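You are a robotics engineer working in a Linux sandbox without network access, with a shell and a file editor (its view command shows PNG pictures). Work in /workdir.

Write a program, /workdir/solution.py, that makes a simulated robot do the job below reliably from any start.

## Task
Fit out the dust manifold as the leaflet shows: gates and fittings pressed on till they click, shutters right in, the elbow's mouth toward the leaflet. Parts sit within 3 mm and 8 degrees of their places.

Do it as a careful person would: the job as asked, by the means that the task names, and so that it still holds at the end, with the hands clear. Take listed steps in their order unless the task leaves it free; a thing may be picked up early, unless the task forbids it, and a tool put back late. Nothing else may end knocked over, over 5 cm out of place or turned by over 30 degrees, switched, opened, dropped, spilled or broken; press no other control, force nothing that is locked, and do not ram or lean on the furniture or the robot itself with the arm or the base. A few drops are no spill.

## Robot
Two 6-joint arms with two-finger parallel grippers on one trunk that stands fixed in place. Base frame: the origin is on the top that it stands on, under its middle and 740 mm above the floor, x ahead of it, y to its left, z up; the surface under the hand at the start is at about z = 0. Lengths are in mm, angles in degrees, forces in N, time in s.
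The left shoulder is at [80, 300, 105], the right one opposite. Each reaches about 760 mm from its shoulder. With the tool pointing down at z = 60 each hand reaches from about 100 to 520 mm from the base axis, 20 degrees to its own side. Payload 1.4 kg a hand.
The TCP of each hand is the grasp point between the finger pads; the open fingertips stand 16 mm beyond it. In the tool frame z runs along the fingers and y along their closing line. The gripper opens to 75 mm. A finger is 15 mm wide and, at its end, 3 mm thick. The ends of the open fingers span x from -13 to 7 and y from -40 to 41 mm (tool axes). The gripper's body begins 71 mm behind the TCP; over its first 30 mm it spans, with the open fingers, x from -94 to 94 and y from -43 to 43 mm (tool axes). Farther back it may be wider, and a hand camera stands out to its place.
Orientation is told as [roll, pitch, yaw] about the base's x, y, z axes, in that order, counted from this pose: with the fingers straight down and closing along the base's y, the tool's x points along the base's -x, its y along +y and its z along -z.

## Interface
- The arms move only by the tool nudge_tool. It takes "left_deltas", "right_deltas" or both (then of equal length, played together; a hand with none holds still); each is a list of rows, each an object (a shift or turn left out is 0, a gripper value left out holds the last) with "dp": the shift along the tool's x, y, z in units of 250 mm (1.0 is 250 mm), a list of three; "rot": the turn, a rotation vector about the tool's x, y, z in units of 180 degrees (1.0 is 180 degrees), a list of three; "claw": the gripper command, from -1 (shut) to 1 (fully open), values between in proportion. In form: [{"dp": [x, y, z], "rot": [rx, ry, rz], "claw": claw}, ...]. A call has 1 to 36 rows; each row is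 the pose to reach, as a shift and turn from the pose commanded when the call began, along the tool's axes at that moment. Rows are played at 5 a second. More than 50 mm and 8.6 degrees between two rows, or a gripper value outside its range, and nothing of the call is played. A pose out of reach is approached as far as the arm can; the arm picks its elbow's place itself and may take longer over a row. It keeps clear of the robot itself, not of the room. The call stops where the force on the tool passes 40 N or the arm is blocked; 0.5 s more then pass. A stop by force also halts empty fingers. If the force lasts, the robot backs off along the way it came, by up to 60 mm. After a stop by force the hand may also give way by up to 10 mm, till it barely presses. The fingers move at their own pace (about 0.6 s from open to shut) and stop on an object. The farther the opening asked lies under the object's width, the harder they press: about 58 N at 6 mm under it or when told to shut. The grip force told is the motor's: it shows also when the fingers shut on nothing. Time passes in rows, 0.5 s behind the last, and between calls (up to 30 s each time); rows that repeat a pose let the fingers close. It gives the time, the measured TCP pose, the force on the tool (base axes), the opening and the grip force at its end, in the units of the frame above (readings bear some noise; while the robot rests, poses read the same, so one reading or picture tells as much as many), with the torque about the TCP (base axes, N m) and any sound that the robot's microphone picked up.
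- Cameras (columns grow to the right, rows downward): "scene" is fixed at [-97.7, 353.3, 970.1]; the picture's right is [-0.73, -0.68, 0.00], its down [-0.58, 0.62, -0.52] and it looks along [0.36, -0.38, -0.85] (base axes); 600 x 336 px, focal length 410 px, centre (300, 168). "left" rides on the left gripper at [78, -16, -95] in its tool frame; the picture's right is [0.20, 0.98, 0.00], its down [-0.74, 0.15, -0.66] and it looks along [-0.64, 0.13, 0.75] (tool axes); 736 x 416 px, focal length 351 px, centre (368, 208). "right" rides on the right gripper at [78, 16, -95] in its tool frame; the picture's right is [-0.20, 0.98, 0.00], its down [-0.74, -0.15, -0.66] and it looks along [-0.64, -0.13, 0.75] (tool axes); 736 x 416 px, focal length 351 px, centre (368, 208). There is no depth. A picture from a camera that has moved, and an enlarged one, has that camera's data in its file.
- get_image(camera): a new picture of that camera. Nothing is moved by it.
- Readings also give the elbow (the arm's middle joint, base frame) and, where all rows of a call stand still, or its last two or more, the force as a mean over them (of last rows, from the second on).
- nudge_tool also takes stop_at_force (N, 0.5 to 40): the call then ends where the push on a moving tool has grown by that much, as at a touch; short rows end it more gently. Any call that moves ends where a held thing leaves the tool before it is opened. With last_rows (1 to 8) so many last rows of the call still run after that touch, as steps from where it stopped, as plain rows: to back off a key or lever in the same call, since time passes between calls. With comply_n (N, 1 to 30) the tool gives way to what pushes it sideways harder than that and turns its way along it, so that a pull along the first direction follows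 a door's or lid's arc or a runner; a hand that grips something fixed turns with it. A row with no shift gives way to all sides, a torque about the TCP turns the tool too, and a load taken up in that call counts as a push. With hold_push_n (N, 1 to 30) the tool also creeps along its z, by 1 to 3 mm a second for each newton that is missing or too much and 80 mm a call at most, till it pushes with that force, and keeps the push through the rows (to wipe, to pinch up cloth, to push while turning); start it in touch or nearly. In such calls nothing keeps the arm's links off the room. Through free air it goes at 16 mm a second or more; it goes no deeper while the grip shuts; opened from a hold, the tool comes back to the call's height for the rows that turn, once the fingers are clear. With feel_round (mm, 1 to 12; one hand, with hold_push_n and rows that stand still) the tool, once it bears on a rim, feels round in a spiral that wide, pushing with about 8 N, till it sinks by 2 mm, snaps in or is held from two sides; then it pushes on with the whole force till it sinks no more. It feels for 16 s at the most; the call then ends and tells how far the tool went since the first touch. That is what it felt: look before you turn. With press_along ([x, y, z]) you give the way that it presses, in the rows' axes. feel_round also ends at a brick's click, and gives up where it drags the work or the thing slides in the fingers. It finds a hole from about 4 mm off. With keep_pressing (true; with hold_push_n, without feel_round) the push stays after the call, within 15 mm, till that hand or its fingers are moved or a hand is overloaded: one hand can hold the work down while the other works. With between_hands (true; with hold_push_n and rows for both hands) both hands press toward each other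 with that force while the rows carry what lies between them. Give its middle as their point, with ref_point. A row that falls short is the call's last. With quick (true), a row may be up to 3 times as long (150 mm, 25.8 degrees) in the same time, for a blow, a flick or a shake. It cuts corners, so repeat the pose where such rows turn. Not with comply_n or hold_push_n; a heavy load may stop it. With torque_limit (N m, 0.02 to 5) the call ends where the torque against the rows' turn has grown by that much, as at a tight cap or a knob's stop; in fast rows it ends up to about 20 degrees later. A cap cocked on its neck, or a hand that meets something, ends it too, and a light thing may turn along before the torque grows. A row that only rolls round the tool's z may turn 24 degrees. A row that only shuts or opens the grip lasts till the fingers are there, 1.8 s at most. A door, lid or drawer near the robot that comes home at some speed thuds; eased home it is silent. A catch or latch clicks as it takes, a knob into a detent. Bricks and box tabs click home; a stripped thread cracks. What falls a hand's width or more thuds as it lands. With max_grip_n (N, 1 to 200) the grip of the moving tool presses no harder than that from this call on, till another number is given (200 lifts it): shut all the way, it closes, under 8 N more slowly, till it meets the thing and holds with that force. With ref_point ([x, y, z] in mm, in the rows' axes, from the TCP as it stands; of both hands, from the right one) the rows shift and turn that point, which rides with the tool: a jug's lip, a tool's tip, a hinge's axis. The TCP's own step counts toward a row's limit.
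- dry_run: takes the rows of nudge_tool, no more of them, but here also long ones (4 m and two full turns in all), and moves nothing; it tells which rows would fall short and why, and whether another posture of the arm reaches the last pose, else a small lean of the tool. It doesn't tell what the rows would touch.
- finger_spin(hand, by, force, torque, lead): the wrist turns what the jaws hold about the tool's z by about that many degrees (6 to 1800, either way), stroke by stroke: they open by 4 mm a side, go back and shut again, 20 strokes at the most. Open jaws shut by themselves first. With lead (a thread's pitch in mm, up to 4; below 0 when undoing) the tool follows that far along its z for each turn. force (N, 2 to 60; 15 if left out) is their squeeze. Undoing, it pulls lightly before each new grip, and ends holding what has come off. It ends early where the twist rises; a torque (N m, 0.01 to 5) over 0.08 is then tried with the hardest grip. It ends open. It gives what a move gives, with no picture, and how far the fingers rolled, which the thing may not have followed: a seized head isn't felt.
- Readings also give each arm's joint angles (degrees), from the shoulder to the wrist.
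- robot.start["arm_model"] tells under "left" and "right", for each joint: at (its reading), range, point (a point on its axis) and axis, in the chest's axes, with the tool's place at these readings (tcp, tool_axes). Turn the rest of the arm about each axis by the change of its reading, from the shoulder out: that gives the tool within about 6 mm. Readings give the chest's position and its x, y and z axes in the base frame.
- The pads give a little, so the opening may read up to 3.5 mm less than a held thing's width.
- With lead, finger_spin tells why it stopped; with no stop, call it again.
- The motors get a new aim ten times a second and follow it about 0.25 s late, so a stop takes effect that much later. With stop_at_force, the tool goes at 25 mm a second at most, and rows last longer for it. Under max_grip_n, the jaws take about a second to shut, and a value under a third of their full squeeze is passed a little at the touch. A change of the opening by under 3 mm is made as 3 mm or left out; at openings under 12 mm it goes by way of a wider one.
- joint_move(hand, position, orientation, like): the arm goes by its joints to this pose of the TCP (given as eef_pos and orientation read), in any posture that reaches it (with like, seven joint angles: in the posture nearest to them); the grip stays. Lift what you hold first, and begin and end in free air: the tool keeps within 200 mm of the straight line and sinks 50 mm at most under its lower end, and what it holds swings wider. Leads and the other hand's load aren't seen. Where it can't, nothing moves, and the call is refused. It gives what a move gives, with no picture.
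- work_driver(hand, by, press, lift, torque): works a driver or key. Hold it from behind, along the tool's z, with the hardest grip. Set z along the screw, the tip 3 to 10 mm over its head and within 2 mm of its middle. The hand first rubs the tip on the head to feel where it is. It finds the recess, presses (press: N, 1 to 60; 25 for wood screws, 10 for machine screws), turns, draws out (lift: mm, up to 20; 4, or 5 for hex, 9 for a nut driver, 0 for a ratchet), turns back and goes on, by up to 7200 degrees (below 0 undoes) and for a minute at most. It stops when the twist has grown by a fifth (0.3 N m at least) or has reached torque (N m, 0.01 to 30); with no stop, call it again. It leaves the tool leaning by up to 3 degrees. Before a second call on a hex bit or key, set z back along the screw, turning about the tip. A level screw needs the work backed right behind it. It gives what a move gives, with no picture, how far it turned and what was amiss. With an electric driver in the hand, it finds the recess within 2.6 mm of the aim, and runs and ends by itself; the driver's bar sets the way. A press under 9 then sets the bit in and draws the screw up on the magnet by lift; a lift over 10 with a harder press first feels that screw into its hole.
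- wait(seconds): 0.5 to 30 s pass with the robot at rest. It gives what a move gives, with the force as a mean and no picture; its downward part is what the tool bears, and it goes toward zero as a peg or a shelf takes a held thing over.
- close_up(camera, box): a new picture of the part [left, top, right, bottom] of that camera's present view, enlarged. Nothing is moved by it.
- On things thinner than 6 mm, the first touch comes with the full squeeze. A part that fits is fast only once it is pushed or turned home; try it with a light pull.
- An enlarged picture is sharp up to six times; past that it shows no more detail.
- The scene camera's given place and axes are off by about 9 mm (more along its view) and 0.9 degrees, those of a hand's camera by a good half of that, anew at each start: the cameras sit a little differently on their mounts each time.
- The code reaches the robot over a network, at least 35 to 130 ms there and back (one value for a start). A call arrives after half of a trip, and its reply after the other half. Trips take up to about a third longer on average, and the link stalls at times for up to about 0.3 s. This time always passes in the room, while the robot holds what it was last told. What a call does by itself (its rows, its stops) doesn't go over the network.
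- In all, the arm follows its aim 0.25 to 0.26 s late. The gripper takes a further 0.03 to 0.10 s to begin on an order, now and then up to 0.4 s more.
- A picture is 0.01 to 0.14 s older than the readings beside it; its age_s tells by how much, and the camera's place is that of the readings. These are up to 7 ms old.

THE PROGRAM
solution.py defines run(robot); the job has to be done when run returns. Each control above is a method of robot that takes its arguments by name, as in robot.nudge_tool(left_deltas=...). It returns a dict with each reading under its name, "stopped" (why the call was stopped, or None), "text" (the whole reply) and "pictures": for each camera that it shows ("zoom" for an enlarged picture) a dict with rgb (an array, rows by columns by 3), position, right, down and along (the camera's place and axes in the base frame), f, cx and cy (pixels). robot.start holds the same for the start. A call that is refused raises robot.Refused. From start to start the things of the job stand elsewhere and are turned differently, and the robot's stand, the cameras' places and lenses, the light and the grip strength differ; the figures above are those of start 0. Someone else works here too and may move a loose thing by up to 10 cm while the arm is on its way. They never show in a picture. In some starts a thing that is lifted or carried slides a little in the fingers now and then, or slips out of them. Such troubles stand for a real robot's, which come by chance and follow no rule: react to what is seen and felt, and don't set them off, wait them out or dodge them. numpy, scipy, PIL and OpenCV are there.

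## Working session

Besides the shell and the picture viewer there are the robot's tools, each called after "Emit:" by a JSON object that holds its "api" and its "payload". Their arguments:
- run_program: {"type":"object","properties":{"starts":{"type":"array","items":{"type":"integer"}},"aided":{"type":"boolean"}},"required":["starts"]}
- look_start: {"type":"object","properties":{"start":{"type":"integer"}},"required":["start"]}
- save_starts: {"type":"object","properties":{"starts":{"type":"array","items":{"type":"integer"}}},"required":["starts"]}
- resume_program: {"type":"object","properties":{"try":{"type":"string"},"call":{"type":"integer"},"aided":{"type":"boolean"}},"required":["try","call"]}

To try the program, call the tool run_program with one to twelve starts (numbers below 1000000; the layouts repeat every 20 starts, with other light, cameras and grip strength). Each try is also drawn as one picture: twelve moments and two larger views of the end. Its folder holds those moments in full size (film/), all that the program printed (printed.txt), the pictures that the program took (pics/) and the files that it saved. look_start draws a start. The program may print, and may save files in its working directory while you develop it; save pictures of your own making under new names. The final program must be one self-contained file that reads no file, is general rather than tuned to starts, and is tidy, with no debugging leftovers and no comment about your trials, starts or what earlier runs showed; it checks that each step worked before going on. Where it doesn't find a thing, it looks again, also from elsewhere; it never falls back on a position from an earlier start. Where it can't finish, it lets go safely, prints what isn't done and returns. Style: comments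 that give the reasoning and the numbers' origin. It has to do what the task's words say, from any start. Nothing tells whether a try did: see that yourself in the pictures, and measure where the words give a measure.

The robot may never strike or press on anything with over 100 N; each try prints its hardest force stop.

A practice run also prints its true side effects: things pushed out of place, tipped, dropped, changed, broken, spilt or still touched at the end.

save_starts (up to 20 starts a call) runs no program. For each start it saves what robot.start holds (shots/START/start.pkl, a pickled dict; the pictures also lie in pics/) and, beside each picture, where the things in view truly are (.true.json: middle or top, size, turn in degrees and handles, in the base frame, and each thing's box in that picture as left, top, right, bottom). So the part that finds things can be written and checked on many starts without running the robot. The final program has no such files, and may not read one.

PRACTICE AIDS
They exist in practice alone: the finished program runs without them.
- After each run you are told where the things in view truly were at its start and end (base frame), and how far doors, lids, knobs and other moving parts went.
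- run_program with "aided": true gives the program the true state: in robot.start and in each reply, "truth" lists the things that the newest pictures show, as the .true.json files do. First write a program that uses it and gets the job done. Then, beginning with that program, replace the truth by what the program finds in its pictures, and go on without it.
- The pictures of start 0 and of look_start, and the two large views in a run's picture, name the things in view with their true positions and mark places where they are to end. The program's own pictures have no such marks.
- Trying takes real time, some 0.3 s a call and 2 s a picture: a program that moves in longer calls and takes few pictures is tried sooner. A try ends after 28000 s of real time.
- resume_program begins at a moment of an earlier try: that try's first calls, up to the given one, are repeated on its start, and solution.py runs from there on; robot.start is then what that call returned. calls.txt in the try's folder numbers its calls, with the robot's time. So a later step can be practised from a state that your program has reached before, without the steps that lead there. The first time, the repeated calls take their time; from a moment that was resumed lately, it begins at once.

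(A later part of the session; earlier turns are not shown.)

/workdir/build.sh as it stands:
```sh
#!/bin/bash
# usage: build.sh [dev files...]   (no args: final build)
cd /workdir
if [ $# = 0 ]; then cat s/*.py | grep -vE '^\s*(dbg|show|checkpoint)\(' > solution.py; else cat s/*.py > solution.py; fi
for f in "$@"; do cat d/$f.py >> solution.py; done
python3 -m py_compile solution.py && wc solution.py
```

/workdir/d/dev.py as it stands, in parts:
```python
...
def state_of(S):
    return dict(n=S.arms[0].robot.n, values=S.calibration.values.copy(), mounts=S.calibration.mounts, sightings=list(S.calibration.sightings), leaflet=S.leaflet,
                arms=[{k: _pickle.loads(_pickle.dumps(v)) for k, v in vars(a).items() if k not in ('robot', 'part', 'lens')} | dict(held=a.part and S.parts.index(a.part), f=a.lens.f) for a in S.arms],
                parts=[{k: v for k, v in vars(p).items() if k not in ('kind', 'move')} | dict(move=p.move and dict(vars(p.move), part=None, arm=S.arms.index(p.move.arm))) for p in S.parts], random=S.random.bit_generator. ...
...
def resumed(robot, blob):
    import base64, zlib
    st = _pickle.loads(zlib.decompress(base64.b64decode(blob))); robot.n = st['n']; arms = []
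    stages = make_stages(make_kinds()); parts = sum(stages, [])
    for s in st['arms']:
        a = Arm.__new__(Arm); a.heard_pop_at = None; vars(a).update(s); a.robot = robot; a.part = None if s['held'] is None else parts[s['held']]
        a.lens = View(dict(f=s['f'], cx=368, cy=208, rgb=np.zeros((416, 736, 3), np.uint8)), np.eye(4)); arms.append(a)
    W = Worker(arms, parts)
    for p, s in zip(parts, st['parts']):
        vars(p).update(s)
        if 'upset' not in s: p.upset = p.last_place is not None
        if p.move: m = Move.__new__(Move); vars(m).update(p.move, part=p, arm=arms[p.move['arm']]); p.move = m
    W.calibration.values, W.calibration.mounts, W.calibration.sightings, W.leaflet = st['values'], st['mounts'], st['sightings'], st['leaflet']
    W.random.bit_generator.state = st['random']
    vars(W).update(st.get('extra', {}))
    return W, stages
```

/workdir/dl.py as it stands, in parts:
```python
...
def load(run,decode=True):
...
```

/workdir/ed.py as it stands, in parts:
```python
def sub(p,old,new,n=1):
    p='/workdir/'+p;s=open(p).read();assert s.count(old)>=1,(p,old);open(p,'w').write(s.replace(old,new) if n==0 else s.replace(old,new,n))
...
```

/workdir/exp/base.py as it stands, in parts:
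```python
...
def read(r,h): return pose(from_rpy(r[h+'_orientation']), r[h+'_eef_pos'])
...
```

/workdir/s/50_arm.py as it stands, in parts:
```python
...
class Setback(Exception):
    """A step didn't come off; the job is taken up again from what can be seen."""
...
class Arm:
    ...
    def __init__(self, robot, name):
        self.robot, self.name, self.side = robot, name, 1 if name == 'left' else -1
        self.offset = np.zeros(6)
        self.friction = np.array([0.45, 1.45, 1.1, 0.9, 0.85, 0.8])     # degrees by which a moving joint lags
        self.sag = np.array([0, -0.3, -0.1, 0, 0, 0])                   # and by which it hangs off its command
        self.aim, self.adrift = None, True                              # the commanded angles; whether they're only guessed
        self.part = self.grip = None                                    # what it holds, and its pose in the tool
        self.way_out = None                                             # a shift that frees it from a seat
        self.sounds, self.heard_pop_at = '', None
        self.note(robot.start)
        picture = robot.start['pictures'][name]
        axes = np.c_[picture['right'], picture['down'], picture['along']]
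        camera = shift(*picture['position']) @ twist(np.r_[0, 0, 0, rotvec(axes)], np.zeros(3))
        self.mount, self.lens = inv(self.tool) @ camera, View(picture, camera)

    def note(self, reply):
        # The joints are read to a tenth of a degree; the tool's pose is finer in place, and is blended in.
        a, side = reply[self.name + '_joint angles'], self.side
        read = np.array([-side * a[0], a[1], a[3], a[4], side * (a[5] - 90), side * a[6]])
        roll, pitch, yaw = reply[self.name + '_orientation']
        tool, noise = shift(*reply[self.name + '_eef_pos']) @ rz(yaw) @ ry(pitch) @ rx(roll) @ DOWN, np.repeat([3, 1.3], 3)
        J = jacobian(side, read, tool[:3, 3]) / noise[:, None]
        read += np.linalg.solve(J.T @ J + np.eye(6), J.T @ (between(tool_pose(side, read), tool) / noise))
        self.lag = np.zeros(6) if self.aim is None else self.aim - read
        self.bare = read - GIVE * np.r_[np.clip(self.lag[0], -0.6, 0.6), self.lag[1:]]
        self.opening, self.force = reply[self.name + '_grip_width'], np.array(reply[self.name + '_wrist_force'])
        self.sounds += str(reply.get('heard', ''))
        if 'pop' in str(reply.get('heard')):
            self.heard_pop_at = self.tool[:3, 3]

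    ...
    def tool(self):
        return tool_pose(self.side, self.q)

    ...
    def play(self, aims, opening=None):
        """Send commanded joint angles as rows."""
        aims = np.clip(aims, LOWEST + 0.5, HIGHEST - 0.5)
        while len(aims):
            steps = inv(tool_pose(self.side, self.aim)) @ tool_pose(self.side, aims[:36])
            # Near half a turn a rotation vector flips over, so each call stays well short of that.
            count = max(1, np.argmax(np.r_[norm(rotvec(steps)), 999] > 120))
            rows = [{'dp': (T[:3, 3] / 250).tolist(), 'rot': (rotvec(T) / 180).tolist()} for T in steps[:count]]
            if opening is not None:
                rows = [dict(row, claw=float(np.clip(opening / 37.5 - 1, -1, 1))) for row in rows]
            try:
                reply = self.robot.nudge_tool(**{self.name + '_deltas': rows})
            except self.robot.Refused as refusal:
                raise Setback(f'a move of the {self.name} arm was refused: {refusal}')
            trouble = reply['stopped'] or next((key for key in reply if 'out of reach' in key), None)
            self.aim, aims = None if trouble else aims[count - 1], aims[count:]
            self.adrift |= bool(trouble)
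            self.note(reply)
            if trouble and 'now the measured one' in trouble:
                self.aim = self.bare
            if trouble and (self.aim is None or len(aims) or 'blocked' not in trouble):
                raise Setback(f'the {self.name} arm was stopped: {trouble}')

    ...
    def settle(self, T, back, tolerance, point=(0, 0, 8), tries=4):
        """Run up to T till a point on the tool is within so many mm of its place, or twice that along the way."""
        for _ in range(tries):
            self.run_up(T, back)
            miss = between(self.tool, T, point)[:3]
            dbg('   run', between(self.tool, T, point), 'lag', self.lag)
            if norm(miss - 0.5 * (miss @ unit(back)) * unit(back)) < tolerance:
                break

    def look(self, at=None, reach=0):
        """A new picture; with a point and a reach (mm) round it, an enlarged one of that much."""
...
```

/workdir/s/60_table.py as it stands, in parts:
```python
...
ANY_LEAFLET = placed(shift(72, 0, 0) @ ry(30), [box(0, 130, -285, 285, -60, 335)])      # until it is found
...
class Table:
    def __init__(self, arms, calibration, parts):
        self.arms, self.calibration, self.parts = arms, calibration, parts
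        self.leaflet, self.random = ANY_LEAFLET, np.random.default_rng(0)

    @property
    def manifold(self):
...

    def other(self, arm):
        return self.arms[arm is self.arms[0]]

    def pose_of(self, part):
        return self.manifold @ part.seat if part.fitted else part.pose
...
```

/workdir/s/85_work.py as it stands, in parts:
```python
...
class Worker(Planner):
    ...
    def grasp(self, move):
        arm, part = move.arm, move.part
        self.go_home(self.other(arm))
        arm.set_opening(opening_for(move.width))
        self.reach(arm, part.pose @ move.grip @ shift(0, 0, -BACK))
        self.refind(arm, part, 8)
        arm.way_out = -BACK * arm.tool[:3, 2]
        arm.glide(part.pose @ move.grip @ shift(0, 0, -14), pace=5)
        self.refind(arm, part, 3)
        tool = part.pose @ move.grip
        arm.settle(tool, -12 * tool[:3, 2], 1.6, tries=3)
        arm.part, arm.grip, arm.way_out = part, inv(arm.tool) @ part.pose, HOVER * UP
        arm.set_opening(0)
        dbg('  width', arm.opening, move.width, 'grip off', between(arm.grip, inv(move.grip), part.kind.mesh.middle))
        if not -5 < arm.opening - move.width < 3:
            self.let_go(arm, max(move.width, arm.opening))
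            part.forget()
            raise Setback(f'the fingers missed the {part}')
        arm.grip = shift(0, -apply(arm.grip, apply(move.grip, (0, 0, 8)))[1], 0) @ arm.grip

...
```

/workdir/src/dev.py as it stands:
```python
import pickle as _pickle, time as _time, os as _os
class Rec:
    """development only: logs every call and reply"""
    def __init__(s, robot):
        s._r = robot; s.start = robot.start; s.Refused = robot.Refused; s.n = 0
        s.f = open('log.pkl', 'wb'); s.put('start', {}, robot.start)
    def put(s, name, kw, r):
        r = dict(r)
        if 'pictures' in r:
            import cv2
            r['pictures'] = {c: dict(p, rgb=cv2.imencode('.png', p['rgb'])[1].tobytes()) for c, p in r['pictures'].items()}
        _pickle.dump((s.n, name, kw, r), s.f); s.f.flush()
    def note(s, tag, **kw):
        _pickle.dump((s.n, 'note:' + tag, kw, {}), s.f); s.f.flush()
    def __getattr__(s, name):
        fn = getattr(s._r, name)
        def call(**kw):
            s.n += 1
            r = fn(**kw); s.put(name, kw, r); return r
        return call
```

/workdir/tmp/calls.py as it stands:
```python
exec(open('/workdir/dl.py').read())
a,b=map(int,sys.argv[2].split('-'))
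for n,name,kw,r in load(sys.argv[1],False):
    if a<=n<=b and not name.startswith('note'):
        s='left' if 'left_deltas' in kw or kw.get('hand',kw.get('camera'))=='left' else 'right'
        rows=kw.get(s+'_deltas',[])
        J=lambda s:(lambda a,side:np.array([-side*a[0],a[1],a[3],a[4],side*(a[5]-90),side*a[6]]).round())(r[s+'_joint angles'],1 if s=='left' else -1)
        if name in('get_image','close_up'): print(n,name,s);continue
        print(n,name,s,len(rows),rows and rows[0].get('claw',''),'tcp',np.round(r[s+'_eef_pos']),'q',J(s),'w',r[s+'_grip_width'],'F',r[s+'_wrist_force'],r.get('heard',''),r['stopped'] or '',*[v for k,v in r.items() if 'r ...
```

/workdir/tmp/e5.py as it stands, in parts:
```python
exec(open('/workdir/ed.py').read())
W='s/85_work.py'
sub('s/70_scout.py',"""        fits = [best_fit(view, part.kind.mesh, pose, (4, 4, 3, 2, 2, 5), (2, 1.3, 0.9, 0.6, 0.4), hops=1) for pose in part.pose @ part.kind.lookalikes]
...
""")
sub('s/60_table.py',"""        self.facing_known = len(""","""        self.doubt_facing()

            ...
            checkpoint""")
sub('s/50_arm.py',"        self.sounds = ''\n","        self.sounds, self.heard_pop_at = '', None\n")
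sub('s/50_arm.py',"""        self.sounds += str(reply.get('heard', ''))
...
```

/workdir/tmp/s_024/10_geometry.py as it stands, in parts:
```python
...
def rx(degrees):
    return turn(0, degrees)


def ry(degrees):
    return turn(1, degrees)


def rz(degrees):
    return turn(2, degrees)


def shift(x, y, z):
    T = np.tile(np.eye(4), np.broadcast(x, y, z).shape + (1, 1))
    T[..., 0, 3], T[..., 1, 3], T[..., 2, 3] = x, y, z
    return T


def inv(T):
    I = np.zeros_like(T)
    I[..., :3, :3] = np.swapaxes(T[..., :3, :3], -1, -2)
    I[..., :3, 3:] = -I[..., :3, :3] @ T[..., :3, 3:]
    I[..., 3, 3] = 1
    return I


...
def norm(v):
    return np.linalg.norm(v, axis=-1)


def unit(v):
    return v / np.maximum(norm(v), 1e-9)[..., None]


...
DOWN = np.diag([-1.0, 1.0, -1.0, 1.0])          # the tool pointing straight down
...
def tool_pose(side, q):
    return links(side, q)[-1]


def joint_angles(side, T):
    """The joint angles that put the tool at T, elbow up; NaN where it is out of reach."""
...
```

```bash
cd /workdir && export OMP_NUM_THREADS=1 OPENBLAS_NUM_THREADS=1; cat > tmp/t78.py <<'E'
exec(open('/workdir/dl.py').read())
# which events of one arm reset the other arm's command?
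import collections
out=collections.defaultdict(list)
for run in sorted(glob.glob('runs/02[34]_*')):
    run=os.path.basename(run)
    L=load(run,False);aim={};read={};D={'left':None,'right':None};ev={}
    for n,name,kw,r in L:
        if name in('nudge_tool','joint_move'):
            for a,side in(('left',1),('right',-1)):
                ro,pi,ya=r[a+'_orientation'];read[a]=shift(*r[a+'_eef_pos'])@rz(ya)@ry(pi)@rx(ro)@DOWN
            mover=kw.get('hand') or list(kw)[0].split('_')[0]
            o='left' if mover=='right' else 'right'
            if name=='joint_move': D[mover]=None; aim[mover]=shift(*kw['position'])@rz(kw['orientation'][2])@ry(kw['orientation'][1])@rx(kw['orientation'][0])@DOWN
            if (r['stopped'] or name=='joint_move') and o in aim and (D[o] is None or ev[o][2]=='joint_move' and r['stopped']):
                D[o]=read[o]@inv(aim[o]); ev[o]=(run,n,(r['stopped'] or 'joint_move').split('): ')[-1][:40])
        if name=='note:play':
            a=kw['arm'];side=1 if a=='left' else -1;aim[a]=tool_pose(side,kw['aim'])
            d=kw['bare']-kw['q0']
            if np.abs(d).min()>1.5 and np.abs(kw['lag']).max()>0 and D[a] is not None:
                normal=np.sign(d)*np.array([0.45, 1.3, 1.1, 0.9, 0.85, 0.8])+np.array([0,-.3,-.1,0,0,0])
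                pred=kw['aim']-joint_angles(side,D[a]@aim[a])
                if np.isfinite(pred).all(): out[ev[a]].append((kw['lag']-normal,pred))
for k,v in out.items():
    b,p=np.array(v).transpose(1,0,2)
    if len(b)>4: print(k,len(b),'slope %.2f'%((b*p).sum()/(p*p).sum()),'rms pred %.2f'%np.sqrt((p*p).mean()))
E
python3 tmp/t78.py | cut -c1-170 | sort -t, -k3
```

```text
('023_start42', 8, 'joint_move') 10 slope -0.06 rms pred 0.87
('024_start58', 8, 'joint_move') 11 slope 0.07 rms pred 1.04
('024_start44', 927, 'joint_move') 13 slope -0.13 rms pred 0.66
('024_start56', 8, 'joint_move') 13 slope 0.39 rms pred 0.68
('024_start37', 8, 'joint_move') 14 slope -0.06 rms pred 0.79
('023_start58', 8, 'joint_move') 15 slope -0.01 rms pred 1.06
('024_start59', 8, 'joint_move') 15 slope 0.29 rms pred 1.73
('023_start56', 8, 'joint_move') 16 slope 0.08 rms pred 0.61
('024_start46', 8, 'joint_move') 17 slope -0.02 rms pred 0.85
('024_start44', 8, 'joint_move') 19 slope 0.10 rms pred 0.80
('023_start37', 8, 'joint_move') 23 slope 0.02 rms pred 1.06
('023_start59', 8, 'joint_move') 24 slope -0.09 rms pred 0.71
('024_start41', 8, 'joint_move') 25 slope -0.04 rms pred 1.07
('023_start45', 8, 'joint_move') 29 slope 0.03 rms pred 1.17
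('023_start44', 8, 'joint_move') 31 slope 0.02 rms pred 0.70
('023_start46', 8, 'joint_move') 34 slope 0.16 rms pred 1.14
('023_start50', 8, 'joint_move') 35 slope -0.06 rms pred 0.82
('024_start42', 8, 'joint_move') 38 slope -0.02 rms pred 0.74
('023_start35', 8, 'joint_move') 41 slope 0.16 rms pred 0.85
('024_start56', 1183, 'joint_move') 47 slope 0.01 rms pred 1.15
('024_start43', 8, 'joint_move') 5 slope 0.00 rms pred 1.02
('024_start45', 8, 'joint_move') 51 slope -0.08 rms pred 1.00
('023_start58', 1429, 'joint_move') 63 slope 0.03 rms pred 0.62
('023_start41', 8, 'joint_move') 73 slope 0.00 rms pred 0.91
('023_start43', 8, 'joint_move') 86 slope 0.01 rms pred 0.79
('024_start56', 522, 'the arm was blocked (hand on something o') 38 slope 0.44 rms pred 0.63
('024_start58', 170, 'the arm was blocked; the commanded pose ') 139 slope 0.82 rms pred 0.89
('023_start58', 227, 'the arm was blocked; the commanded pose ') 16 slope 0.73 rms pred 0.79
('024_start56', 1575, 'the arm was blocked; the commanded pose ') 53 slope 0.91 rms pred 1.63
('024_start56', 337, 'the held thing left the tool; the comman') 10 slope 1.00 rms pred 0.65
('023_start56', 839, 'the held thing left the tool; the comman') 13 slope 1.14 rms pred 0.51
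('024_start59', 188, 'the held thing left the tool; the comman') 245 slope 1.29 rms pred 0.70
('024_start44', 379, 'the held thing left the tool; the comman') 45 slope 1.55 rms pred 0.91
('023_start58', 556, 'the held thing left the tool; the comman') 49 slope 1.57 rms pred 0.54
('023_start59', 570, 'the held thing left the tool; the comman') 51 slope 1.17 rms pred 0.82
('024_start46', 201, 'the held thing left the tool; the comman') 83 slope 1.10 rms pred 0.95
('023_start42', 195, 'the held thing left the tool; the comman') 97 slope 1.09 rms pred 1.03
```

```bash
cd /workdir && export OMP_NUM_THREADS=1 OPENBLAS_NUM_THREADS=1; cat > tmp/t79.py <<'E'
exec(open('/workdir/dl.py').read())
import collections,re
C=collections.Counter()
for run in sorted(glob.glob('runs/0[12][0-9]_*')):
    run=os.path.basename(run)
    try: L=load(run,False)
    except Exception as e: continue
    for n,name,kw,r in L:
        if r.get('stopped'): C[name+' '+re.sub(r'[\d.]+','#',r['stopped']).replace('left hand','X hand').replace('right hand','X hand')]+=1
for k,v in C.most_common(): print(v,k)
E
python3 tmp/t79.py
```

```text
29 nudge_tool stopped in row # (X hand): the held thing left the tool; the commanded pose is now the measured one
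23 nudge_tool stopped in row # (X hand): the arm was blocked; the commanded pose is now the measured one
1 nudge_tool stopped in row # (X hand): the force on the tool passed its limit at # N (the readings are from after the stop); the commanded pose is now the measured one
1 nudge_tool stopped in row # (X hand): the arm was blocked (hand on something outside); the commanded pose is now the measured one
```

```bash
cd /workdir && cat s/40_vision.py s/45_manifold.py s/47_parts.py
```

```text
# ---------------------------------------------------------------------------------------------
# Fitting a mesh to the edges in a picture.

class View:
    """A picture, with the pose of its camera. Blind are the pixels that the gripper covers."""

    def __init__(self, picture, pose):
        self.f, self.centre = picture['f'], np.array([picture['cx'], picture['cy']]) - 0.5
        self.pose = pose
        self.image = cv2.GaussianBlur(picture['rgb'].astype(np.float32), (0, 0), 0.8)
        self.size = np.array(self.image.shape[1::-1])
        self.blind = np.zeros(self.image.shape[:2], np.uint8)

    def pixels(self, c):
        return c[..., :2] / np.maximum(c[..., 2:], 1e-3) * self.f + self.centre

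    def project(self, points):
        return self.pixels(apply(inv(self.pose), points))

    def lookup(self, layer, uv):
        i = np.clip(uv + 0.5, 0, self.size - 1).astype(int)
        return layer[i[..., 1], i[..., 0]]

    def shows(self, uv):
        return np.all((uv > 3) & (uv < self.size - 4), axis=-1) & (self.lookup(self.blind, uv) == 0)

    def on_level(self, uv, z):
        """Where the rays through these pixels meet the level plane at height z."""
        rays = np.c_[(uv - self.centre) / self.f, np.ones(len(uv))] @ self.pose[:3, :3].T
        return self.pose[:3, 3] + rays * ((z - self.pose[2, 3]) / np.minimum(rays[:, 2:], -1e-3))

    def blank(self, skins, pose):
        for corners, faces in skins:
            for triangle in np.round(self.project(apply(pose, corners))).astype(np.int32)[faces]:
                cv2.fillConvexPoly(self.blind, triangle, 1)
        width = 2 * int(round(self.f / 130)) + 1         # about 1 mm at the fingertips
        self.blind = cv2.dilate(self.blind, cv2.getStructuringElement(cv2.MORPH_ELLIPSE, (width, width)))


class Edges:
    """The pieces of a mesh's edges that a view shows; others are (mesh, pose) that may hide them.

    With anywhere, pieces behind the gripper or outside the picture are kept too.
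    """

    def __init__(self, view, mesh, pose, others=(), most=500, anywhere=False):
        self.view = view
        M = inv(view.pose) @ pose
        sight = unit(inv(M)[:3, 3] - mesh.at)
        one, other = dot(sight, mesh.one_side), dot(sight, mesh.other_side)
        c = apply(M, mesh.at)
        wanted = ((one * other < 0) | (mesh.crease & (one > 0))) & (np.abs(dot(sight, mesh.along)) < 0.93)
        i = np.flatnonzero(wanted & (c[:, 2] > 20) & (anywhere | view.shows(view.pixels(c))))
        thinning = max(1.0, len(i) / most)
        i = i[np.linspace(0, len(i) - 1, min(len(i), most)).astype(int)]
        own = mesh.facing(M)
        hiding = np.concatenate([own] + [m.facing(inv(view.pose) @ P) for m, P in others])
        i = i[~covered(c[i, :2] / c[i, 2:], c[i, 2] - 0.7, hiding)]
        self.at, self.along, c = mesh.at[i], mesh.along[i], c[i]
        # On the outline the thing lies on one side of the edge only; there the normal is made to point outward.
        normal = self.place(pose)[1]
        sides = [covered((c[:, :2] + s * normal) / c[:, 2:], np.full(len(i), 1e6), own) for s in (0.8, -0.8)]
        self.outline = sides[0] != sides[1]
        self.along[sides[0] & self.outline] *= -1
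        self.worth = np.where(self.outline, 1, 0.6) * thinning

    def place(self, pose):
        """Each piece's pixel, its normal in the picture, and the pixels per mm there."""
        M = inv(self.view.pose) @ pose
        c = apply(M, self.at)
        uv = self.view.pixels(c)
        t = unit(self.view.pixels(c + 0.1 * self.along @ M[:3, :3].T) - uv)
        return uv, np.c_[t[:, 1], -t[:, 0]], self.view.f / c[:, 2]

    def match(self, pose, spread, darker=False):
        """For each piece the offset (pixels) and the weight (0 to 1) of the best edge within about spread mm."""
        uv, normal, scale = self.place(pose)
        spread = np.maximum(spread * scale, 0.5)
        steps = np.arange(-np.ceil(3 * spread.max()) - 2, np.ceil(3 * spread.max()) + 2.1)
        side = np.c_[-normal[:, 1], normal[:, 0]] * max(1.0, 0.6 * scale.mean())
        profile = 0
        for s in (-1, 0, 1):
            p = ((uv + s * side)[:, None] + steps[:, None] * normal[:, None]).astype(np.float32)
            profile = profile + cv2.remap(self.view.image, p, None, cv2.INTER_LINEAR, borderMode=cv2.BORDER_REPLICATE) / 3
        slope = profile[:, 2:] - profile[:, :-2]
        steep = norm(slope)
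        a, b, c = steep[:, :-2], steep[:, 1:-1], steep[:, 2:]
        peak = (b > a) & (b >= c) & ((slope[:, 1:-1].sum(2) > 0) | (not darker))
        where = steps[2:-2] + np.where(peak, 0.5 * (a - c) / np.minimum(a - 2 * b + c, -1e-6), 0)
        # Contrast is taken against the brightness, so that shade matters little; under 3 % it is grain.
        contrast = b / (profile[:, 2:-2].mean(2) + 40)
        weight = (peak & (contrast > 0.03)) * contrast / (contrast + 0.12) * np.exp(-0.5 * (where / spread[:, None]) ** 2)
        best = np.arange(len(uv)), weight.argmax(1)
        return where[best], weight[best], spread

    def rates(self, pose, pivot):
        """Pixels along each normal per mm of shift and per degree of turn about the pivot."""
        _, normal, scale = self.place(pose)
        points = apply(pose, self.at)
        c = apply(inv(self.view.pose), points)
        g = (np.c_[normal, -dot(normal, c[:, :2]) / c[:, 2]] * scale[:, None]) @ self.view.pose[:3, :3].T
        return np.c_[g, np.radians(np.cross(points - pivot, g))]


class Fit:
    """A mesh's pose, drawn from a guess onto the picture's edges.

    doubt is how far the guess may be off along and about the base's axes. The edges are sought
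    within each of the spreads in turn, from coarse to fine, at first mainly along the outline.
    """

    def __init__(self, view, mesh, guess, doubt, spreads, others=(), start=None, most=500):
        self.view, self.pose = view, guess if start is None else start
        self.count = self.score = self.outline = self.quality = self.support = 0
        prior = np.diag(np.asarray(doubt, float) ** -2)
        for spread in spreads:
            self.edges = edges = Edges(view, mesh, self.pose, others, most)
            if len(edges.at) < 12:
                return
            for _ in range(3):
                offset, weight, width = edges.match(self.pose, spread)
                if spread > 0.9:
                    weight = weight * np.where(edges.outline, 1, 0.35)
                pivot = apply(self.pose, mesh.middle)
                J = edges.rates(self.pose, pivot)
                # Neighbouring pieces share their errors, so each counts as a third of a measurement.
                weighted = J.T * (weight / width ** 2 / 3)
                self.firmness = weighted @ J
                step = np.linalg.solve(self.firmness + prior, weighted @ offset + prior @ between(self.pose, guess, mesh.middle))
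                self.pose = twist(step, pivot) @ self.pose
        weight = edges.match(self.pose, 0.4)[1]
        self.count, self.score = len(weight), weight.mean()
        self.outline = weight[edges.outline].sum() / (edges.outline.sum() + 3)
        self.quality = (self.score + self.outline) / 2
        # Poses that show unlike numbers of edges are compared by the sum of what they have beyond chance.
        self.support = (weight - 0.15) @ edges.worth


def best_fit(view, mesh, guess, doubt, spreads, others=(), starts=(None,), hops=4):
    """The best of several fits. Rims and chamfers lie side by side, and a single fit may settle on the wrong one."""
    fit = max((Fit(view, mesh, guess, doubt, spreads, others, start) for start in starts), key=lambda f: f.score)
    random = np.random.default_rng(0)
    for _ in range(hops if fit.count else 0):
        # Each hop moves the edges by about 1.5 mm, most of all in ways that the picture leaves loose.
        pivot = apply(fit.pose, mesh.middle)
        J = fit.edges.rates(fit.pose, pivot) / fit.edges.place(fit.pose)[2][:, None]
        looseness = np.linalg.inv(J.T @ J / len(J) * 6 / 1.5 ** 2 + np.diag(np.asarray(doubt, float) ** -2))
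        start = twist(np.linalg.cholesky(looseness) @ random.normal(size=6), pivot) @ fit.pose
        fit = max(fit, Fit(view, mesh, guess, doubt, (1.1, 0.8, 0.55, 0.4), others, start), key=lambda f: f.score)
    return fit


class Strokes:
    """A view's edges, in 16 layers by their direction and thickened by so many pixels, for trying many poses at once."""

    def __init__(self, view, pixels):
        gx, gy = (cv2.Sobel(view.image, -1, *order) / 4 for order in ((1, 0), (0, 1)))
        xx, xy, yy = (cv2.GaussianBlur(dot(a, b), (0, 0), 1.0) for a, b in ((gx, gx), (gx, gy), (gy, gy)))
        angle, steep = np.arctan2(2 * xy, xx - yy) / 2, np.sqrt(dot(gx, gx) + dot(gy, gy))
        u, v = np.meshgrid(*(np.arange(size, dtype=np.float32) for size in view.size))
        beside = [cv2.remap(steep, u + s * np.cos(angle), v + s * np.sin(angle), cv2.INTER_LINEAR) for s in (1, -1)]
        contrast = steep / (view.image.mean(2) + 40)
        weight = ((steep >= np.maximum(*beside)) & (contrast > 0.03)) * contrast / (contrast + 0.08)
        disc = cv2.getStructuringElement(cv2.MORPH_ELLIPSE, (2 * int(round(pixels)) + 1,) * 2)
        self.layers = np.array([cv2.dilate(weight * (np.cos(2 * angle - k * np.pi / 8) > 0.88), disc) for k in range(16)])

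    def best_shift(self, edges, pose, shifts):
        """(votes, pose) for the shift that lays most of these edges on strokes of their direction."""
        view, layer = edges.view, np.round(heading(edges.place(pose)[1]) * 16 / 180).astype(int) % 16
        uv = view.project(apply(pose, edges.at) + shifts[:, None])
        i = np.clip(uv + 0.5, 0, view.size - 1).astype(int)
        votes = ((self.layers[layer, i[..., 1], i[..., 0]] - 0.2) * view.shows(uv)) @ edges.worth
        return votes.max(), shift(*shifts[votes.argmax()]) @ pose


FINE = (2.4, 1.6, 1.1, 0.8, 0.55, 0.4)          # spreads (mm) for a fit whose guess is good
POOR = 0.33                                     # the quality of a fit that has missed its thing stays under 0.3


def lattice(*axes):
    return np.stack(np.meshgrid(*axes), axis=-1).reshape(-1, 3).astype(float)


def close_fit(view, mesh, guess, doubt, others, shifts, turns=(np.eye(4),)):
    """The fit from a good guess, unless a scan of these turns and shifts of the guess finds a clearly better one."""
    fit = best_fit(view, mesh, guess, doubt, FINE, others)
    strokes = Strokes(view, 0.7 * view.f / norm(apply(guess, mesh.middle) - view.pose[:3, 3]))
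    peaks = [strokes.best_shift(Edges(view, mesh, T @ guess, others, 300, anywhere=True), T @ guess, shifts) for T in turns]
    rivals = [Fit(view, mesh, pose, doubt, FINE[2:], others) for _, pose in sorted(peaks, key=lambda peak: -peak[0])[:5]]
    rival = max(rivals, key=lambda f: f.support)
    return rival if rival.support > 1.15 * fit.support + 3 else fit


# ---------------------------------------------------------------------------------------------
# Finding the manifold by its four coloured collars, and the leaflet behind it.

HUES = {'red': (0, 12, 0.45), 'yellow': (48, 9, 0.6), 'green': (130, 35, 0.35), 'blue': (218, 25, 0.4)}     # hue, +-, least saturation
COLLARS = np.array([apply(port(colour), (0, 0, 0.6 * RING)) for colour in PORTS])


def collar_blobs(view, colour):
    """The middles of the patches of this colour that are about as large as a collar would be."""
    hue, width, least = HUES[colour]
    h, s, v = cv2.split(cv2.cvtColor(view.image / 255, cv2.COLOR_RGB2HSV))
    mask = (np.abs(wrapped(h - hue)) < width) & (s > least) & (v > 0.08) & (view.blind == 0)
    found = []
    for outline in cv2.findContours(mask.astype(np.uint8), cv2.RETR_EXTERNAL, cv2.CHAIN_APPROX_NONE)[0]:
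        middle, sides, _ = cv2.minAreaRect(outline)
        point = view.on_level(np.array([middle]), COLLARS[0, 2])[0]
        scale = apply(inv(view.pose), point)[2] / view.f
        whole = view.shows(outline[:, 0] + 2 * unit(outline[:, 0] - middle)).mean() > 0.92
        if whole and 34 < max(sides) * scale < 75 and min(sides) * scale > 22:
            found.append((np.array(middle), point))
    return found


def find_manifold(view, mesh):
    """The manifold's fit in a view whose camera may be off by centimetres and degrees, or None."""
    blobs = [collar_blobs(view, colour) for colour in PORTS]
    best, row, guess = 2, None, None
    for i, j in ((0, 3), (0, 2), (1, 3)):
        for (_, a), (_, b) in itertools.product(blobs[i], blobs[j]):
            step = (b - a) / (j - i)
            if abs(norm(step) - PITCH) < 27 and abs(wrapped(heading(step) + 90)) < 30:
                misses = [min(((norm(point - a - (k - i) * step), k, uv) for uv, point in blobs[k]),
                              key=lambda m: m[0], default=(99, k, None)) for k in range(4)]
                merit = sum(1 - miss / 60 for miss, _, _ in misses if miss < 18)
                if merit > best:
                    best, row = merit, [(k, uv) for miss, k, uv in misses if miss < 18]
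                    guess = shift(*(a + (1.5 - i) * step)[:2], 0) @ rz(heading(step) + 90)
    if row is None:
        return None
    which, pixels = [k for k, _ in row], np.array([uv for _, uv in row])
    pivot = apply(guess, COLLARS.mean(0))

    def misfit(change):
        return np.r_[(view.project(apply(twist(change, pivot) @ guess, COLLARS[which])) - pixels).ravel() / 1.5,
                     change / (30, 30, 30, 4, 4, 4)]
    guess = twist(least_squares(misfit, np.zeros(6), loss='soft_l1').x, pivot) @ guess
    # Collars in a row don't tell the roll about that row, so several rolls are tried.
    starts = [guess @ twist(np.array([0, 0, 0, 0, roll, 0.0]), COLLARS.mean(0)) for roll in (0, -3.5, 3.5, -7, 7)]
    return best_fit(view, mesh, guess, (8, 8, 8, 6, 6, 4), (3, 2, 1.4, 1, 0.7, 0.5, 0.4), starts=starts, hops=12)


def find_leaflet(fits):
    """The leaflet's pose in the manifold's frame, from the manifold's fits. It is 420 x 306 mm and leans back."""
    spots = [(0, y, z, 0, np.sign(y), 0) for y in (-210, 210) for z in range(15, 300, 25)]
    spots = np.array(spots + [(0, y, z, 0, 0, np.sign(z - 1)) for z in (0, 306) for y in range(-190, 200, 38)], float)
    x, y, yaw = (a.ravel() for a in np.meshgrid(range(50, 115, 3), range(-90, 90, 3), range(-5, 6)))
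    poses, total = shift(x, y, 0) @ rz(yaw) @ ry(30), 0
    for fit in fits:
        # Paper is brighter than wood and wall, above all in blue.
        view, blue = fit.view, np.log(fit.view.image[..., 2] + 6)
        uv = [view.project(apply(fit.pose @ poses, spots[:, :3] + mm * spots[:, 3:])) for mm in (-3, 3, 7)]
        step = view.lookup(blue, uv[0]) - np.maximum(view.lookup(blue, uv[1]), view.lookup(blue, uv[2]))
        total = total + (np.clip(step, -0.15, 0.15) * view.shows(uv[1])).sum(1)
    return poses[np.argmax(total)]


# ---------------------------------------------------------------------------------------------
# Finding loose parts: first by colour and shape, then by their edges.

class Tints:
    """A view's colours as logarithms, counted from the table's; that cancels the light and the colour cast."""

    def __init__(self, view, table):
        r, g, b = cv2.split(np.log(view.image + 6))
        layers = np.dstack([(r + g + b) / 3, r - g, b - g])
        self.light, red, blue = cv2.split(layers - np.median(view.lookup(layers, table), axis=0))
        # The wood is yellowish, so all that is white, grey or black comes out about 0.2 bluer.
        plain = (np.abs(blue - red - 0.235) < 0.165) & (blue > -0.02)
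        self.masks = {'red': (red > 0.35) & (blue > -0.25), 'orange': (red > 0.35) & (blue < -0.33),
                      'yellow': (np.abs(red - 0.12) < 0.23) & (blue < -0.35), 'green': (red < -0.2) & (blue < -0.08),
                      'blue': (blue - red > 0.42) & (blue > 0.25), 'white': plain, 'steel': plain, 'grey': plain,
                      'black': (plain & (self.light < -0.3)) | ((np.hypot(red, blue) < 0.3) & (self.light < -0.8))}


LIGHTNESS = {'black': (-3, -0.5), 'grey': (-0.95, 0.15), 'white': (-0.3, 2), 'steel': (-0.7, 2)}     # against the table
CELL = 2.5                                      # mm; shapes are compared at this grain


def seeds(view, mask):
    """Pixels that lie deep inside patches of the mask, at least a part's width apart."""
    mask = cv2.morphologyEx(mask.astype(np.uint8), cv2.MORPH_CLOSE, np.ones((5, 5), np.uint8))
    depth, found = cv2.distanceTransform(mask, cv2.DIST_L2, 3), []
    for _ in range(16):
        _, deepest, _, uv = cv2.minMaxLoc(depth)
        if deepest < 5:
            break
        point = view.on_level(np.array([uv], float), 20)[0]
        scale = view.f / max(apply(inv(view.pose), point)[2], 60)
        cv2.circle(depth, uv, int(max(42 * scale, deepest)), 0, -1)
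        if 8 < deepest / scale < 48:
            found.append(np.array(uv, float))
    return found


def shape_matches(view, evidence, uv, kind, rests):
    """(overlap, pose) for each way that the kind can lie in these rests near this pixel, the best first.

    evidence is 1 where the picture has the part's colour, -1 where it hasn't, and 0 where that is unknown.
    """
    step = CELL * view.f / apply(inv(view.pose), view.on_level(uv[None], 20)[0])[2]
    patch = cv2.warpAffine(cv2.GaussianBlur(evidence, (0, 0), step / 2.5), np.c_[np.eye(2) * step, uv - 44 * step], (89, 89),
                           flags=cv2.INTER_LINEAR | cv2.WARP_INVERSE_MAP)
    found = []
    for rest in rests:
        height = apply(rest, kind.mesh.middle)[2]
        x, y, _ = view.on_level(uv[None], height)[0]
        for yaw in [0] if kind.is_round and abs(rest[2, 2]) > 0.99 else range(0, 360, 12):
            cells = np.round((view.project(apply(shift(x, y, 0) @ rz(yaw) @ rest, kind.mesh.at)) - uv) / step) + 31
            shape = np.zeros((63, 63), np.uint8)
            shape[tuple(np.clip(cells, 0, 62).astype(int).T[::-1])] = 1
            shape = cv2.morphologyEx(shape, cv2.MORPH_CLOSE, np.ones((3, 3), np.uint8))
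            shape = cv2.dilate(shape, np.ones((3, 3), np.uint8))
            cv2.drawContours(shape, cv2.findContours(shape, cv2.RETR_EXTERNAL, cv2.CHAIN_APPROX_NONE)[0], -1, 1, -1)
            inside = cv2.erode(shape, np.ones((5, 5), np.uint8))
            fringe = cv2.morphologyEx(shape, cv2.MORPH_GRADIENT, np.ones((3, 3), np.uint8))
            kernel = (inside / max(inside.sum(), 1) - fringe / max(fringe.sum(), 1)).astype(np.float32) / 2
            _, overlap, _, at = cv2.minMaxLoc(cv2.matchTemplate(patch, kernel, cv2.TM_CCORR))
            there = view.on_level((uv + (np.array(at) - 13) * step)[None], height)[0]
            found.append((overlap, shift(there[0], there[1], 0) @ rz(yaw) @ rest))
    return sorted(found, key=lambda match: -match[0])


def is_alike(kind, A, B, mm, degrees):
    """Whether two poses of a part are nearly the same; a round part may be turned about its axis."""
    change = between(A, B, kind.mesh.middle)
    angle = np.degrees(np.arccos(np.clip(A[:3, 2] @ B[:3, 2], -1, 1))) if kind.is_round else norm(change[3:])
    return norm(change[:3]) < mm and angle < degrees


def lookalike(kind, A, B, mm, degrees):
    """Pose A or one of its lookalikes, whichever is nearly B; None if none is."""
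    return next((P for P in A @ kind.lookalikes if is_alike(kind, P, B, mm, degrees)), None)


def identify(view, tints, evidence, uv, kind, colour, rests):
    """The best fit of this kind of part near the pixel, with its merit; None if nothing like it is there."""
    matches, guesses = shape_matches(view, evidence, uv, kind, rests), []
    for overlap, pose in matches:
        if overlap > max(0.5, matches[0][0] - 0.15) and not any(is_alike(kind, pose, other, 99, 40) for _, other in guesses):
            guesses.append((overlap, pose))
    best, (darkest, lightest) = None, LIGHTNESS.get(colour, (-9, 9))
    for overlap, pose in guesses[:5]:
        corners = view.project(apply(pose, kind.mesh.corners))
        spots = corners + np.linspace(0.3, 1, 8)[:, None, None] * (corners.mean(0) - corners)
        if darkest < np.percentile(view.lookup(tints.light, spots), 60) < lightest:
            fit = best_fit(view, kind.mesh, pose, (5, 5, 2.5, 1.2, 1.2, 10), (3, 2, 1.3, 0.9, 0.6, 0.45), hops=1)
            fit.merit = 2 * overlap * fit.quality
            if fit.count and (best is None or fit.merit > best.merit):
                best = fit
    return best


def slot_lines(view, pose):
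    """The contrast of level lines on a gate's side at -x, or None where the view doesn't show that side well."""
    z, y = np.meshgrid(np.arange(SLOT - 6, SLOT + 6, 0.25), np.arange(-20.0, 21))
    uv = view.project(apply(pose, np.c_[np.full(y.size, -30), y.ravel(), z.ravel()])).reshape(y.shape + (2,))
    shown = view.shows(uv).all(1)
    if shown.sum() < 15 or unit(apply(inv(pose), view.pose[:3, 3]) - (-30, 0, SLOT))[0] > -0.4:
        return None
    profile = np.log(cv2.remap(view.image, uv[shown].astype(np.float32), None, cv2.INTER_LINEAR).max(2).mean(0) + 6)
    return np.ptp(profile - np.polyval(np.polyfit(z[0], profile, 1), z[0]))
```

```bash
cd /workdir && export OMP_NUM_THREADS=1 OPENBLAS_NUM_THREADS=1; cat ed.py; cat tmp/t70.py; python3 tmp/t70.py 2>&1 | tail -40
```

```text
def sub(p,old,new,n=1):
    p='/workdir/'+p;s=open(p).read();assert s.count(old)>=1,(p,old);open(p,'w').write(s.replace(old,new) if n==0 else s.replace(old,new,n))
def cut(p,start,end,new):
    p='/workdir/'+p;s=open(p).read();a=s.index(start);b=s.index(end,a) if end else len(s);open(p,'w').write(s[:a]+new+s[b:])
import re,glob,numpy as np
# last settle miss before closing, for all picks
rows=[]
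for f in sorted(glob.glob('/workdir/runs/02[34]*/debug.txt')):
    last=None;head=None
    for l in open(f):
        if l.startswith('=='): head=l.strip()[:60]
        if l.startswith('   run'): last=l.strip()
        if l.startswith('  width') and last:
            v=np.array(re.findall(r'-?\d+\.\d*',last),float);rows.append((np.linalg.norm(v[:3]),f[14:25],head,last,l.strip()))
rows.sort(key=lambda r:-r[0]);print(len(rows),np.percentile([r[0] for r in rows],[50,90,95,98]))
for r in rows[:14]: print(round(r[0],1),*r[1:4],r[4][:18])
461 [1.27616613 2.55728372 3.67491497 6.36764087]
20.9 024_start59 == yellow gate right lean 45 width 40 to None [347.76 207.06 run [ -6.76  -9.17 -17.58  -2.25   1.57  -0.  ] lag [ 0.59  0.96  1.27 -2.61 -0.21 -1.84] width 0.0 40 grip 
14.3 024_start44 == steel shutter right lean -32 width 25.6 to None [ 235.17  run [ -4.18  -9.36 -10.04  -1.96   0.86   0.22] lag [-0.1   0.8   5.52 -3.39  1.64  1.55] width 0.0 25.6 gri
13.1 024_start56 == orange cuff right lean 22 width 49 to green [ 496.1  -269 run [-0.35 -1.36 13.   -0.62 -0.44  0.18] lag [-0.56  0.43  0.82 -0.52  0.53  0.69] width 59.9 49 grip
11.8 023_start58 == steel shutter left lean 30 width 25.6 to yellow [413.28   run [ 0.89 -6.45  9.87 -1.3  -0.88 -0.3 ] lag [-0.51  1.42  0.02  0.47 -2.61  1.67] width 0.0 25.6 gri
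11.7 024_start59 == yellow gate right lean 45 width 56 to None [328.45 144.34 run [-5.7  -4.88 -8.94 -1.13  0.81  0.07] lag [ 0.56  1.01  1.37 -2.77 -0.12 -1.85] width 55.9 56 grip
11.1 023_start58 == steel shutter right lean 37 width 25.6 to blue [414.88 -8 run [ 8.74  1.91  6.55  0.77 -1.02 -0.66] lag [ 0.45  1.08  0.7  -1.07 -0.58 -0.27] width 24.8 25.6 gr
10.9 024_start56 == orange cuff right lean 22 width 49 to green [ 496.1  -269 run [-1.83 10.23  3.33  1.83  0.41 -0.33] lag [ 1.92  2.05  0.87 -1.72  2.59 -2.74] width 47.1 49 grip
10.7 023_start35 == grey reducer right lean -56 width 49 to None [320.46 -87. run [-7.14 -2.57 -7.58 -0.64  1.48  0.96] lag [ 0.03  0.35  0.65 -1.81  1.53 -0.64] width 47.1 49 grip
7.4 023_start35 == black elbow left lean 60 width 66.2 to None [331.38  79.5 run [ 1.49 -5.58 -4.68 -1.06 -0.05 -0.42] lag [-2.23  3.04  2.88 -3.26 -2.89  0.65] width 62.4 66.2 gr
6.5 024_start45 == black elbow left lean 110 width 49.0 to None [ 155.31  -7 run [ 4.66  0.09  4.58  0.38 -1.14 -0.1 ] lag [-0.41  1.58  0.44 -0.79 -0.88  0.67] width 48.7 49.0 gr
5.7 023_start56 == steel shutter left lean 12 width 12.0 to None [316.41  45 run [ 4.12 -2.83 -2.74 -0.38 -0.57  0.17] lag [ 0.7   2.51  0.77 -2.89 -0.69  1.04] width 11.0 12.0 gr
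5.6 024_start56 == grey reducer left lean -65 width 49 to None [291.43  71.3 run [ 3.41 -2.12  3.87 -0.52 -0.82 -0.15] lag [ 0.14  1.68 -0.79 -1.93  0.83  0.4 ] width 46.9 49 grip
5.4 024_start58 == green gate left lean 30 width 56 to green [469.37   8.5   run [-2.21  1.67 -4.66  0.85  0.55 -1.11] lag [ 0.39  0.81  3.36 -1.63 -1.08  0.78] width 55.8 56 grip
5.4 023_start50 == grey reducer left lean 22 width 49 to yellow [451.11  54. run [-0.27  3.81 -3.84  0.84  0.6  -1.02] lag [ 0.6   1.24  0.77 -0.66 -1.    0.41] width 46.4 49 grip
```

```bash
cd /workdir && cat > tmp/e.py <<'E'
exec(open('/workdir/ed.py').read())
p='s/50_arm.py'
sub(p,"""        self.sounds, self.heard_pop_at = '', None
        self.note(robot.start)
""","""        self.sounds, self.heard_pop_at = '', None
        self.partner = None
        self.read(robot.start)
""")
sub(p,"""    def note(self, reply):
        # The joints""","""    def read(self, reply):
        # The joints""")
sub(p,"""        self.sounds += str(reply.get('heard', ''))
""","""
    def note(self, reply):
        \"\"\"Take in the reply to a move. After a stop the robot takes the measured poses for the commands, of both arms.\"\"\"
        self.read(reply)
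        for arm in (self, self.partner) if 'now the measured one' in str(reply['stopped']) else ():
            arm.aim = None
            arm.read(reply)
            arm.aim, arm.adrift = arm.bare, True
        self.sounds += str(reply.get('heard', ''))
""")
sub(p,"""            if trouble and 'now the measured one' in trouble:
                self.aim = self.bare
""","")
sub(p,"""        \"\"\"Run up to T till a point on the tool is within so many mm of its place, or twice that along the way.\"\"\"""",
"""        \"\"\"Run up to T till a point on the tool is within so many mm of its place, or twice that along the way. Gives the miss.\"\"\"""")
sub(p,"""unit(back)) < tolerance:
                break
""","""unit(back)) < tolerance:
                break
        return norm(miss)
""")
p='s/85_work.py'
sub(p,"""        arm.settle(tool, -12 * tool[:3, 2], 1.6, tries=3)
""","""        if arm.settle(tool, -12 * tool[:3, 2], 1.6, tries=3) > 8:
            raise Setback(f'the fingers do not get round the {part}')
""")
p='s/60_table.py'
sub(p,"""    def other(self, arm):
        return self.arms[arm is self.arms[0]]

""","")
sub(p,"""        self.leaflet, self.random = ANY_LEAFLET, np.random.default_rng(0)
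""","""        self.leaflet, self.random = ANY_LEAFLET, np.random.default_rng(0)
        arms[0].partner, arms[1].partner = arms[::-1]
""")
E
python3 tmp/e.py; grep -n "self.other(" s/*.py d/dev.py d/full.py dl.py
```

```text
s/60_table.py:82:        other = self.other(arm)
s/70_scout.py:22:        self.go_home(self.other(arm))
s/80_plan.py:66:        qs, hand, other = joint_angles(arm.side, tools), gripper_balls(arm.side, opening_for(width)), self.other(arm)
s/85_work.py:44:        self.go_home(self.other(arm))
s/85_work.py:270:        self.go_home(self.other(arm))
```

```bash
cd /workdir && sed -i 's/self\.other(arm)/arm.partner/' s/*.py && sed -i 's/S\.other(a)/a.partner/' dl.py && sed -i "s/if k not in ('robot', 'part', 'lens')/if k not in ('robot', 'part', 'lens', 'partner')/" d/dev.py && grep -n "partner" s/*.py && cat res.py && python3 res.py 024_start59 195 4 full; python3 tmp/calls.py 024_start59 186-200 | cut -c1-200
```

```text
s/50_arm.py:32:        self.partner = None
s/50_arm.py:54:        for arm in (self, self.partner) if 'now the measured one' in str(reply['stopped']) else ():
s/60_table.py:52:        arms[0].partner, arms[1].partner = arms[::-1]
s/60_table.py:82:        other = arm.partner
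s/70_scout.py:22:        self.go_home(arm.partner)
s/80_plan.py:66:        qs, hand, other = joint_angles(arm.side, tools), gripper_balls(arm.side, opening_for(width)), arm.partner
s/85_work.py:44:        self.go_home(arm.partner)
s/85_work.py:270:        self.go_home(arm.partner)
# usage: res.py RUN [checkpoint call or -1] [moves] : writes d/blob.py, builds, prints the call to resume at
import sys;exec(open('/workdir/dl.py').read())
import base64,zlib
C=[e[2] for e in load(sys.argv[1],False) if e[1]=='note:checkpoint'];n=int(sys.argv[2]) if len(sys.argv)>2 else -1
c=[c for c in C if n<0 or c['state']['n']<=n][-1]
open('/workdir/d/blob.py','w').write(f"BLOB={base64.b64encode(zlib.compress(pickle.dumps(c['state'])))!r}\nMOVES={sys.argv[3] if len(sys.argv)>3 else 99}\n")
os.system('/workdir/build.sh dev blob '+(sys.argv[4] if len(sys.argv)>4 else 'go'));print('resume',sys.argv[1],'at',c['state']['n'],c['label'])
  2227  15562 130733 solution.py
resume 024_start59 at 191 step
186 nudge_tool right 9  tcp [348. 146.  40.] q [49. 38. 81. 26. 34. 38.] w 75.0 F [-1.2, -3.0, -0.2]  
187 nudge_tool right 5 -1.0 tcp [350. 148.  41.] q [50. 38. 81. 25. 34. 38.] w 55.9 F [-0.3, -1.8, -0.6]  
188 nudge_tool right 5  tcp [351. 151.  84.] q [50. 36. 75. 32. 34. 38.] w 29.7 F [1.1, 0.0, -1.4]  stopped in row 5 (right hand): the held thing left the tool; the commanded pose is now the measured 
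189 nudge_tool right 3  tcp [352. 151.  83.] q [50. 36. 75. 32. 34. 38.] w 0.0 F [1.0, 0.9, -0.2]  
190 nudge_tool right 6  tcp [352. 149. 115.] q [49. 35. 70. 39. 34. 38.] w 0.0 F [0.2, -0.7, -0.6]  
191 joint_move right 0 [] tcp [352. 148. 114.] q [49. 35. 70. 39. 34. 38.] w 0.0 F [0.5, 0.3, -0.1]  
192 nudge_tool right 18  tcp [158.   2. 225.] q [ 44.  -7. 108.  57.  46. -63.] w 0.0 F [0.4, 0.7, 0.6]  
193 nudge_tool right 6  tcp [130. -22. 235.] q [ 43. -17. 116.  62.  49. -88.] w 0.0 F [1.4, 0.8, 0.6]  
194 nudge_tool right 3  tcp [130. -22. 235.] q [ 43. -17. 116.  62.  49. -87.] w 0.0 F [-1.5, 0.2, -0.1]  
195 get_image right
196 nudge_tool right 17  tcp [219.  10. 153.] q [59. 12. 85. 68. 10.  9.] w 0.0 F [-1.0, -1.8, -2.2]  
197 nudge_tool right 17  tcp [304. 147. 166.] q [ 75.  40.  52.  74. -30. 106.] w 0.0 F [-1.0, -3.9, -0.9]  
198 nudge_tool right 3  tcp [304. 158. 170.] q [ 76.  42.  50.  75. -32. 113.] w 0.0 F [-0.1, -2.9, -2.0]  
199 nudge_tool right 3  tcp [307. 156. 170.] q [ 75.  42.  50.  75. -32. 113.] w 0.0 F [-0.8, -3.7, -1.5]  
200 get_image right
```

```bash
cd /workdir && sed -i "s/vars(a).update(s); a.robot = robot;/vars(a).update(s); a.robot = robot; a.adrift = True;/" d/dev.py && python3 res.py 024_start59 195 6 full
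```

```text
  2227  15565 130750 solution.py
resume 024_start59 at 191 step
```

Emit:
{"api": "resume_program", "payload": {"try": "024_start59", "call": 191, "aided": true}}

```text
start 59: the program ran to its end; ended at 1023 s after 249 calls; force stops 0; side effects: lattice infill1 tipped; lattice infill1 was pushed out of place; picture: runs/025_start59/film.png
truly, at the start (base frame, mm): gate shutter middle [199.0, 112.0, 10.0], turned 93.0 degrees; gate shutter middle [261.0, -8.0, 10.0], turned -122.0 degrees; gate shutter middle [252.0, 344.0, 10.0], turned -163.0 degrees; gate shutter middle [195.0, -210.0, 10.0], turned -42.0 degrees; black elbow middle [450.0, 325.0, 23.0], turned 138.0 degrees; yellow blast gate middle [342.0, 149.0, 25.0], turned 8.0 degrees; grey reducer middle [566.0, -284.0, 21.0], turned 3.0 degrees; green blast gate middle [476.0, -266.0, 25.0], turned 179.0 degrees; ribbed hose cuff middle [494.0, 436.0, 27.0], turned 145.0 degrees; blue blast gate middle [239.0, 195.0, 25.0], turned -66.0 degrees; blanking cap middle [324.0, -323.0, 12.0], turned -92.0 degrees; pointed infill middle [380.0, -446.0, 10.0], turned 0.0 degrees; pointed infill middle [500.0, -446.0, 10.0], turned 0.0 degrees; under bar middle [438.0, -496.0, 10.0], turned 0.0 degrees; under bar middle [438.0, -540.0, 10.0], turned 0.0 degrees; frame stile middle [428.0, -592.0, 10.0], turned 0.0 degrees
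truly, at the end (base frame, mm): gate shutter middle [199.0, 112.0, 10.0], turned 93.0 degrees; gate shutter middle [261.0, -8.0, 10.0], turned -122.0 degrees; gate shutter middle [252.0, 344.0, 10.0], turned -163.0 degrees; gate shutter middle [195.0, -210.0, 10.0], turned -42.0 degrees; red blast gate middle [470.0, 185.0, 82.0], turned -90.0 degrees; black elbow middle [450.0, 325.0, 23.0], turned 138.0 degrees; yellow blast gate middle [338.0, 99.0, 29.0], turned -85.0 degrees; grey reducer middle [567.0, -287.0, 21.0], turned -24.0 degrees; green blast gate middle [358.0, -455.0, 25.0], turned -2.0 degrees; ribbed hose cuff middle [494.0, 436.0, 27.0], turned 145.0 degrees; blue blast gate middle [470.0, -85.0, 82.0], turned -90.0 degrees; blanking cap middle [312.0, -310.0, 12.0], turned -120.0 degrees; pointed infill middle [391.0, -484.0, 6.0], turned 11.0 degrees; under bar middle [438.0, -502.0, 10.0], turned 4.0 degrees; under bar middle [438.0, -540.0, 10.0], turned 0.0 degrees; pointed infill middle [500.0, -446.0, 10.0], turned 0.0 degrees
Setback: the right arm was stopped: stopped in row 7 (right hand): the held thing left the tool; the commanded pose is now the measured one.
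done ['yellow gate', 'green gate', 'steel shutter', 'steel shutter', 'steel shutter', 'steel shutter', 'black elbow', 'grey reducer', 'orange cuff', 'white cap']
440 1022.9 485 113
```

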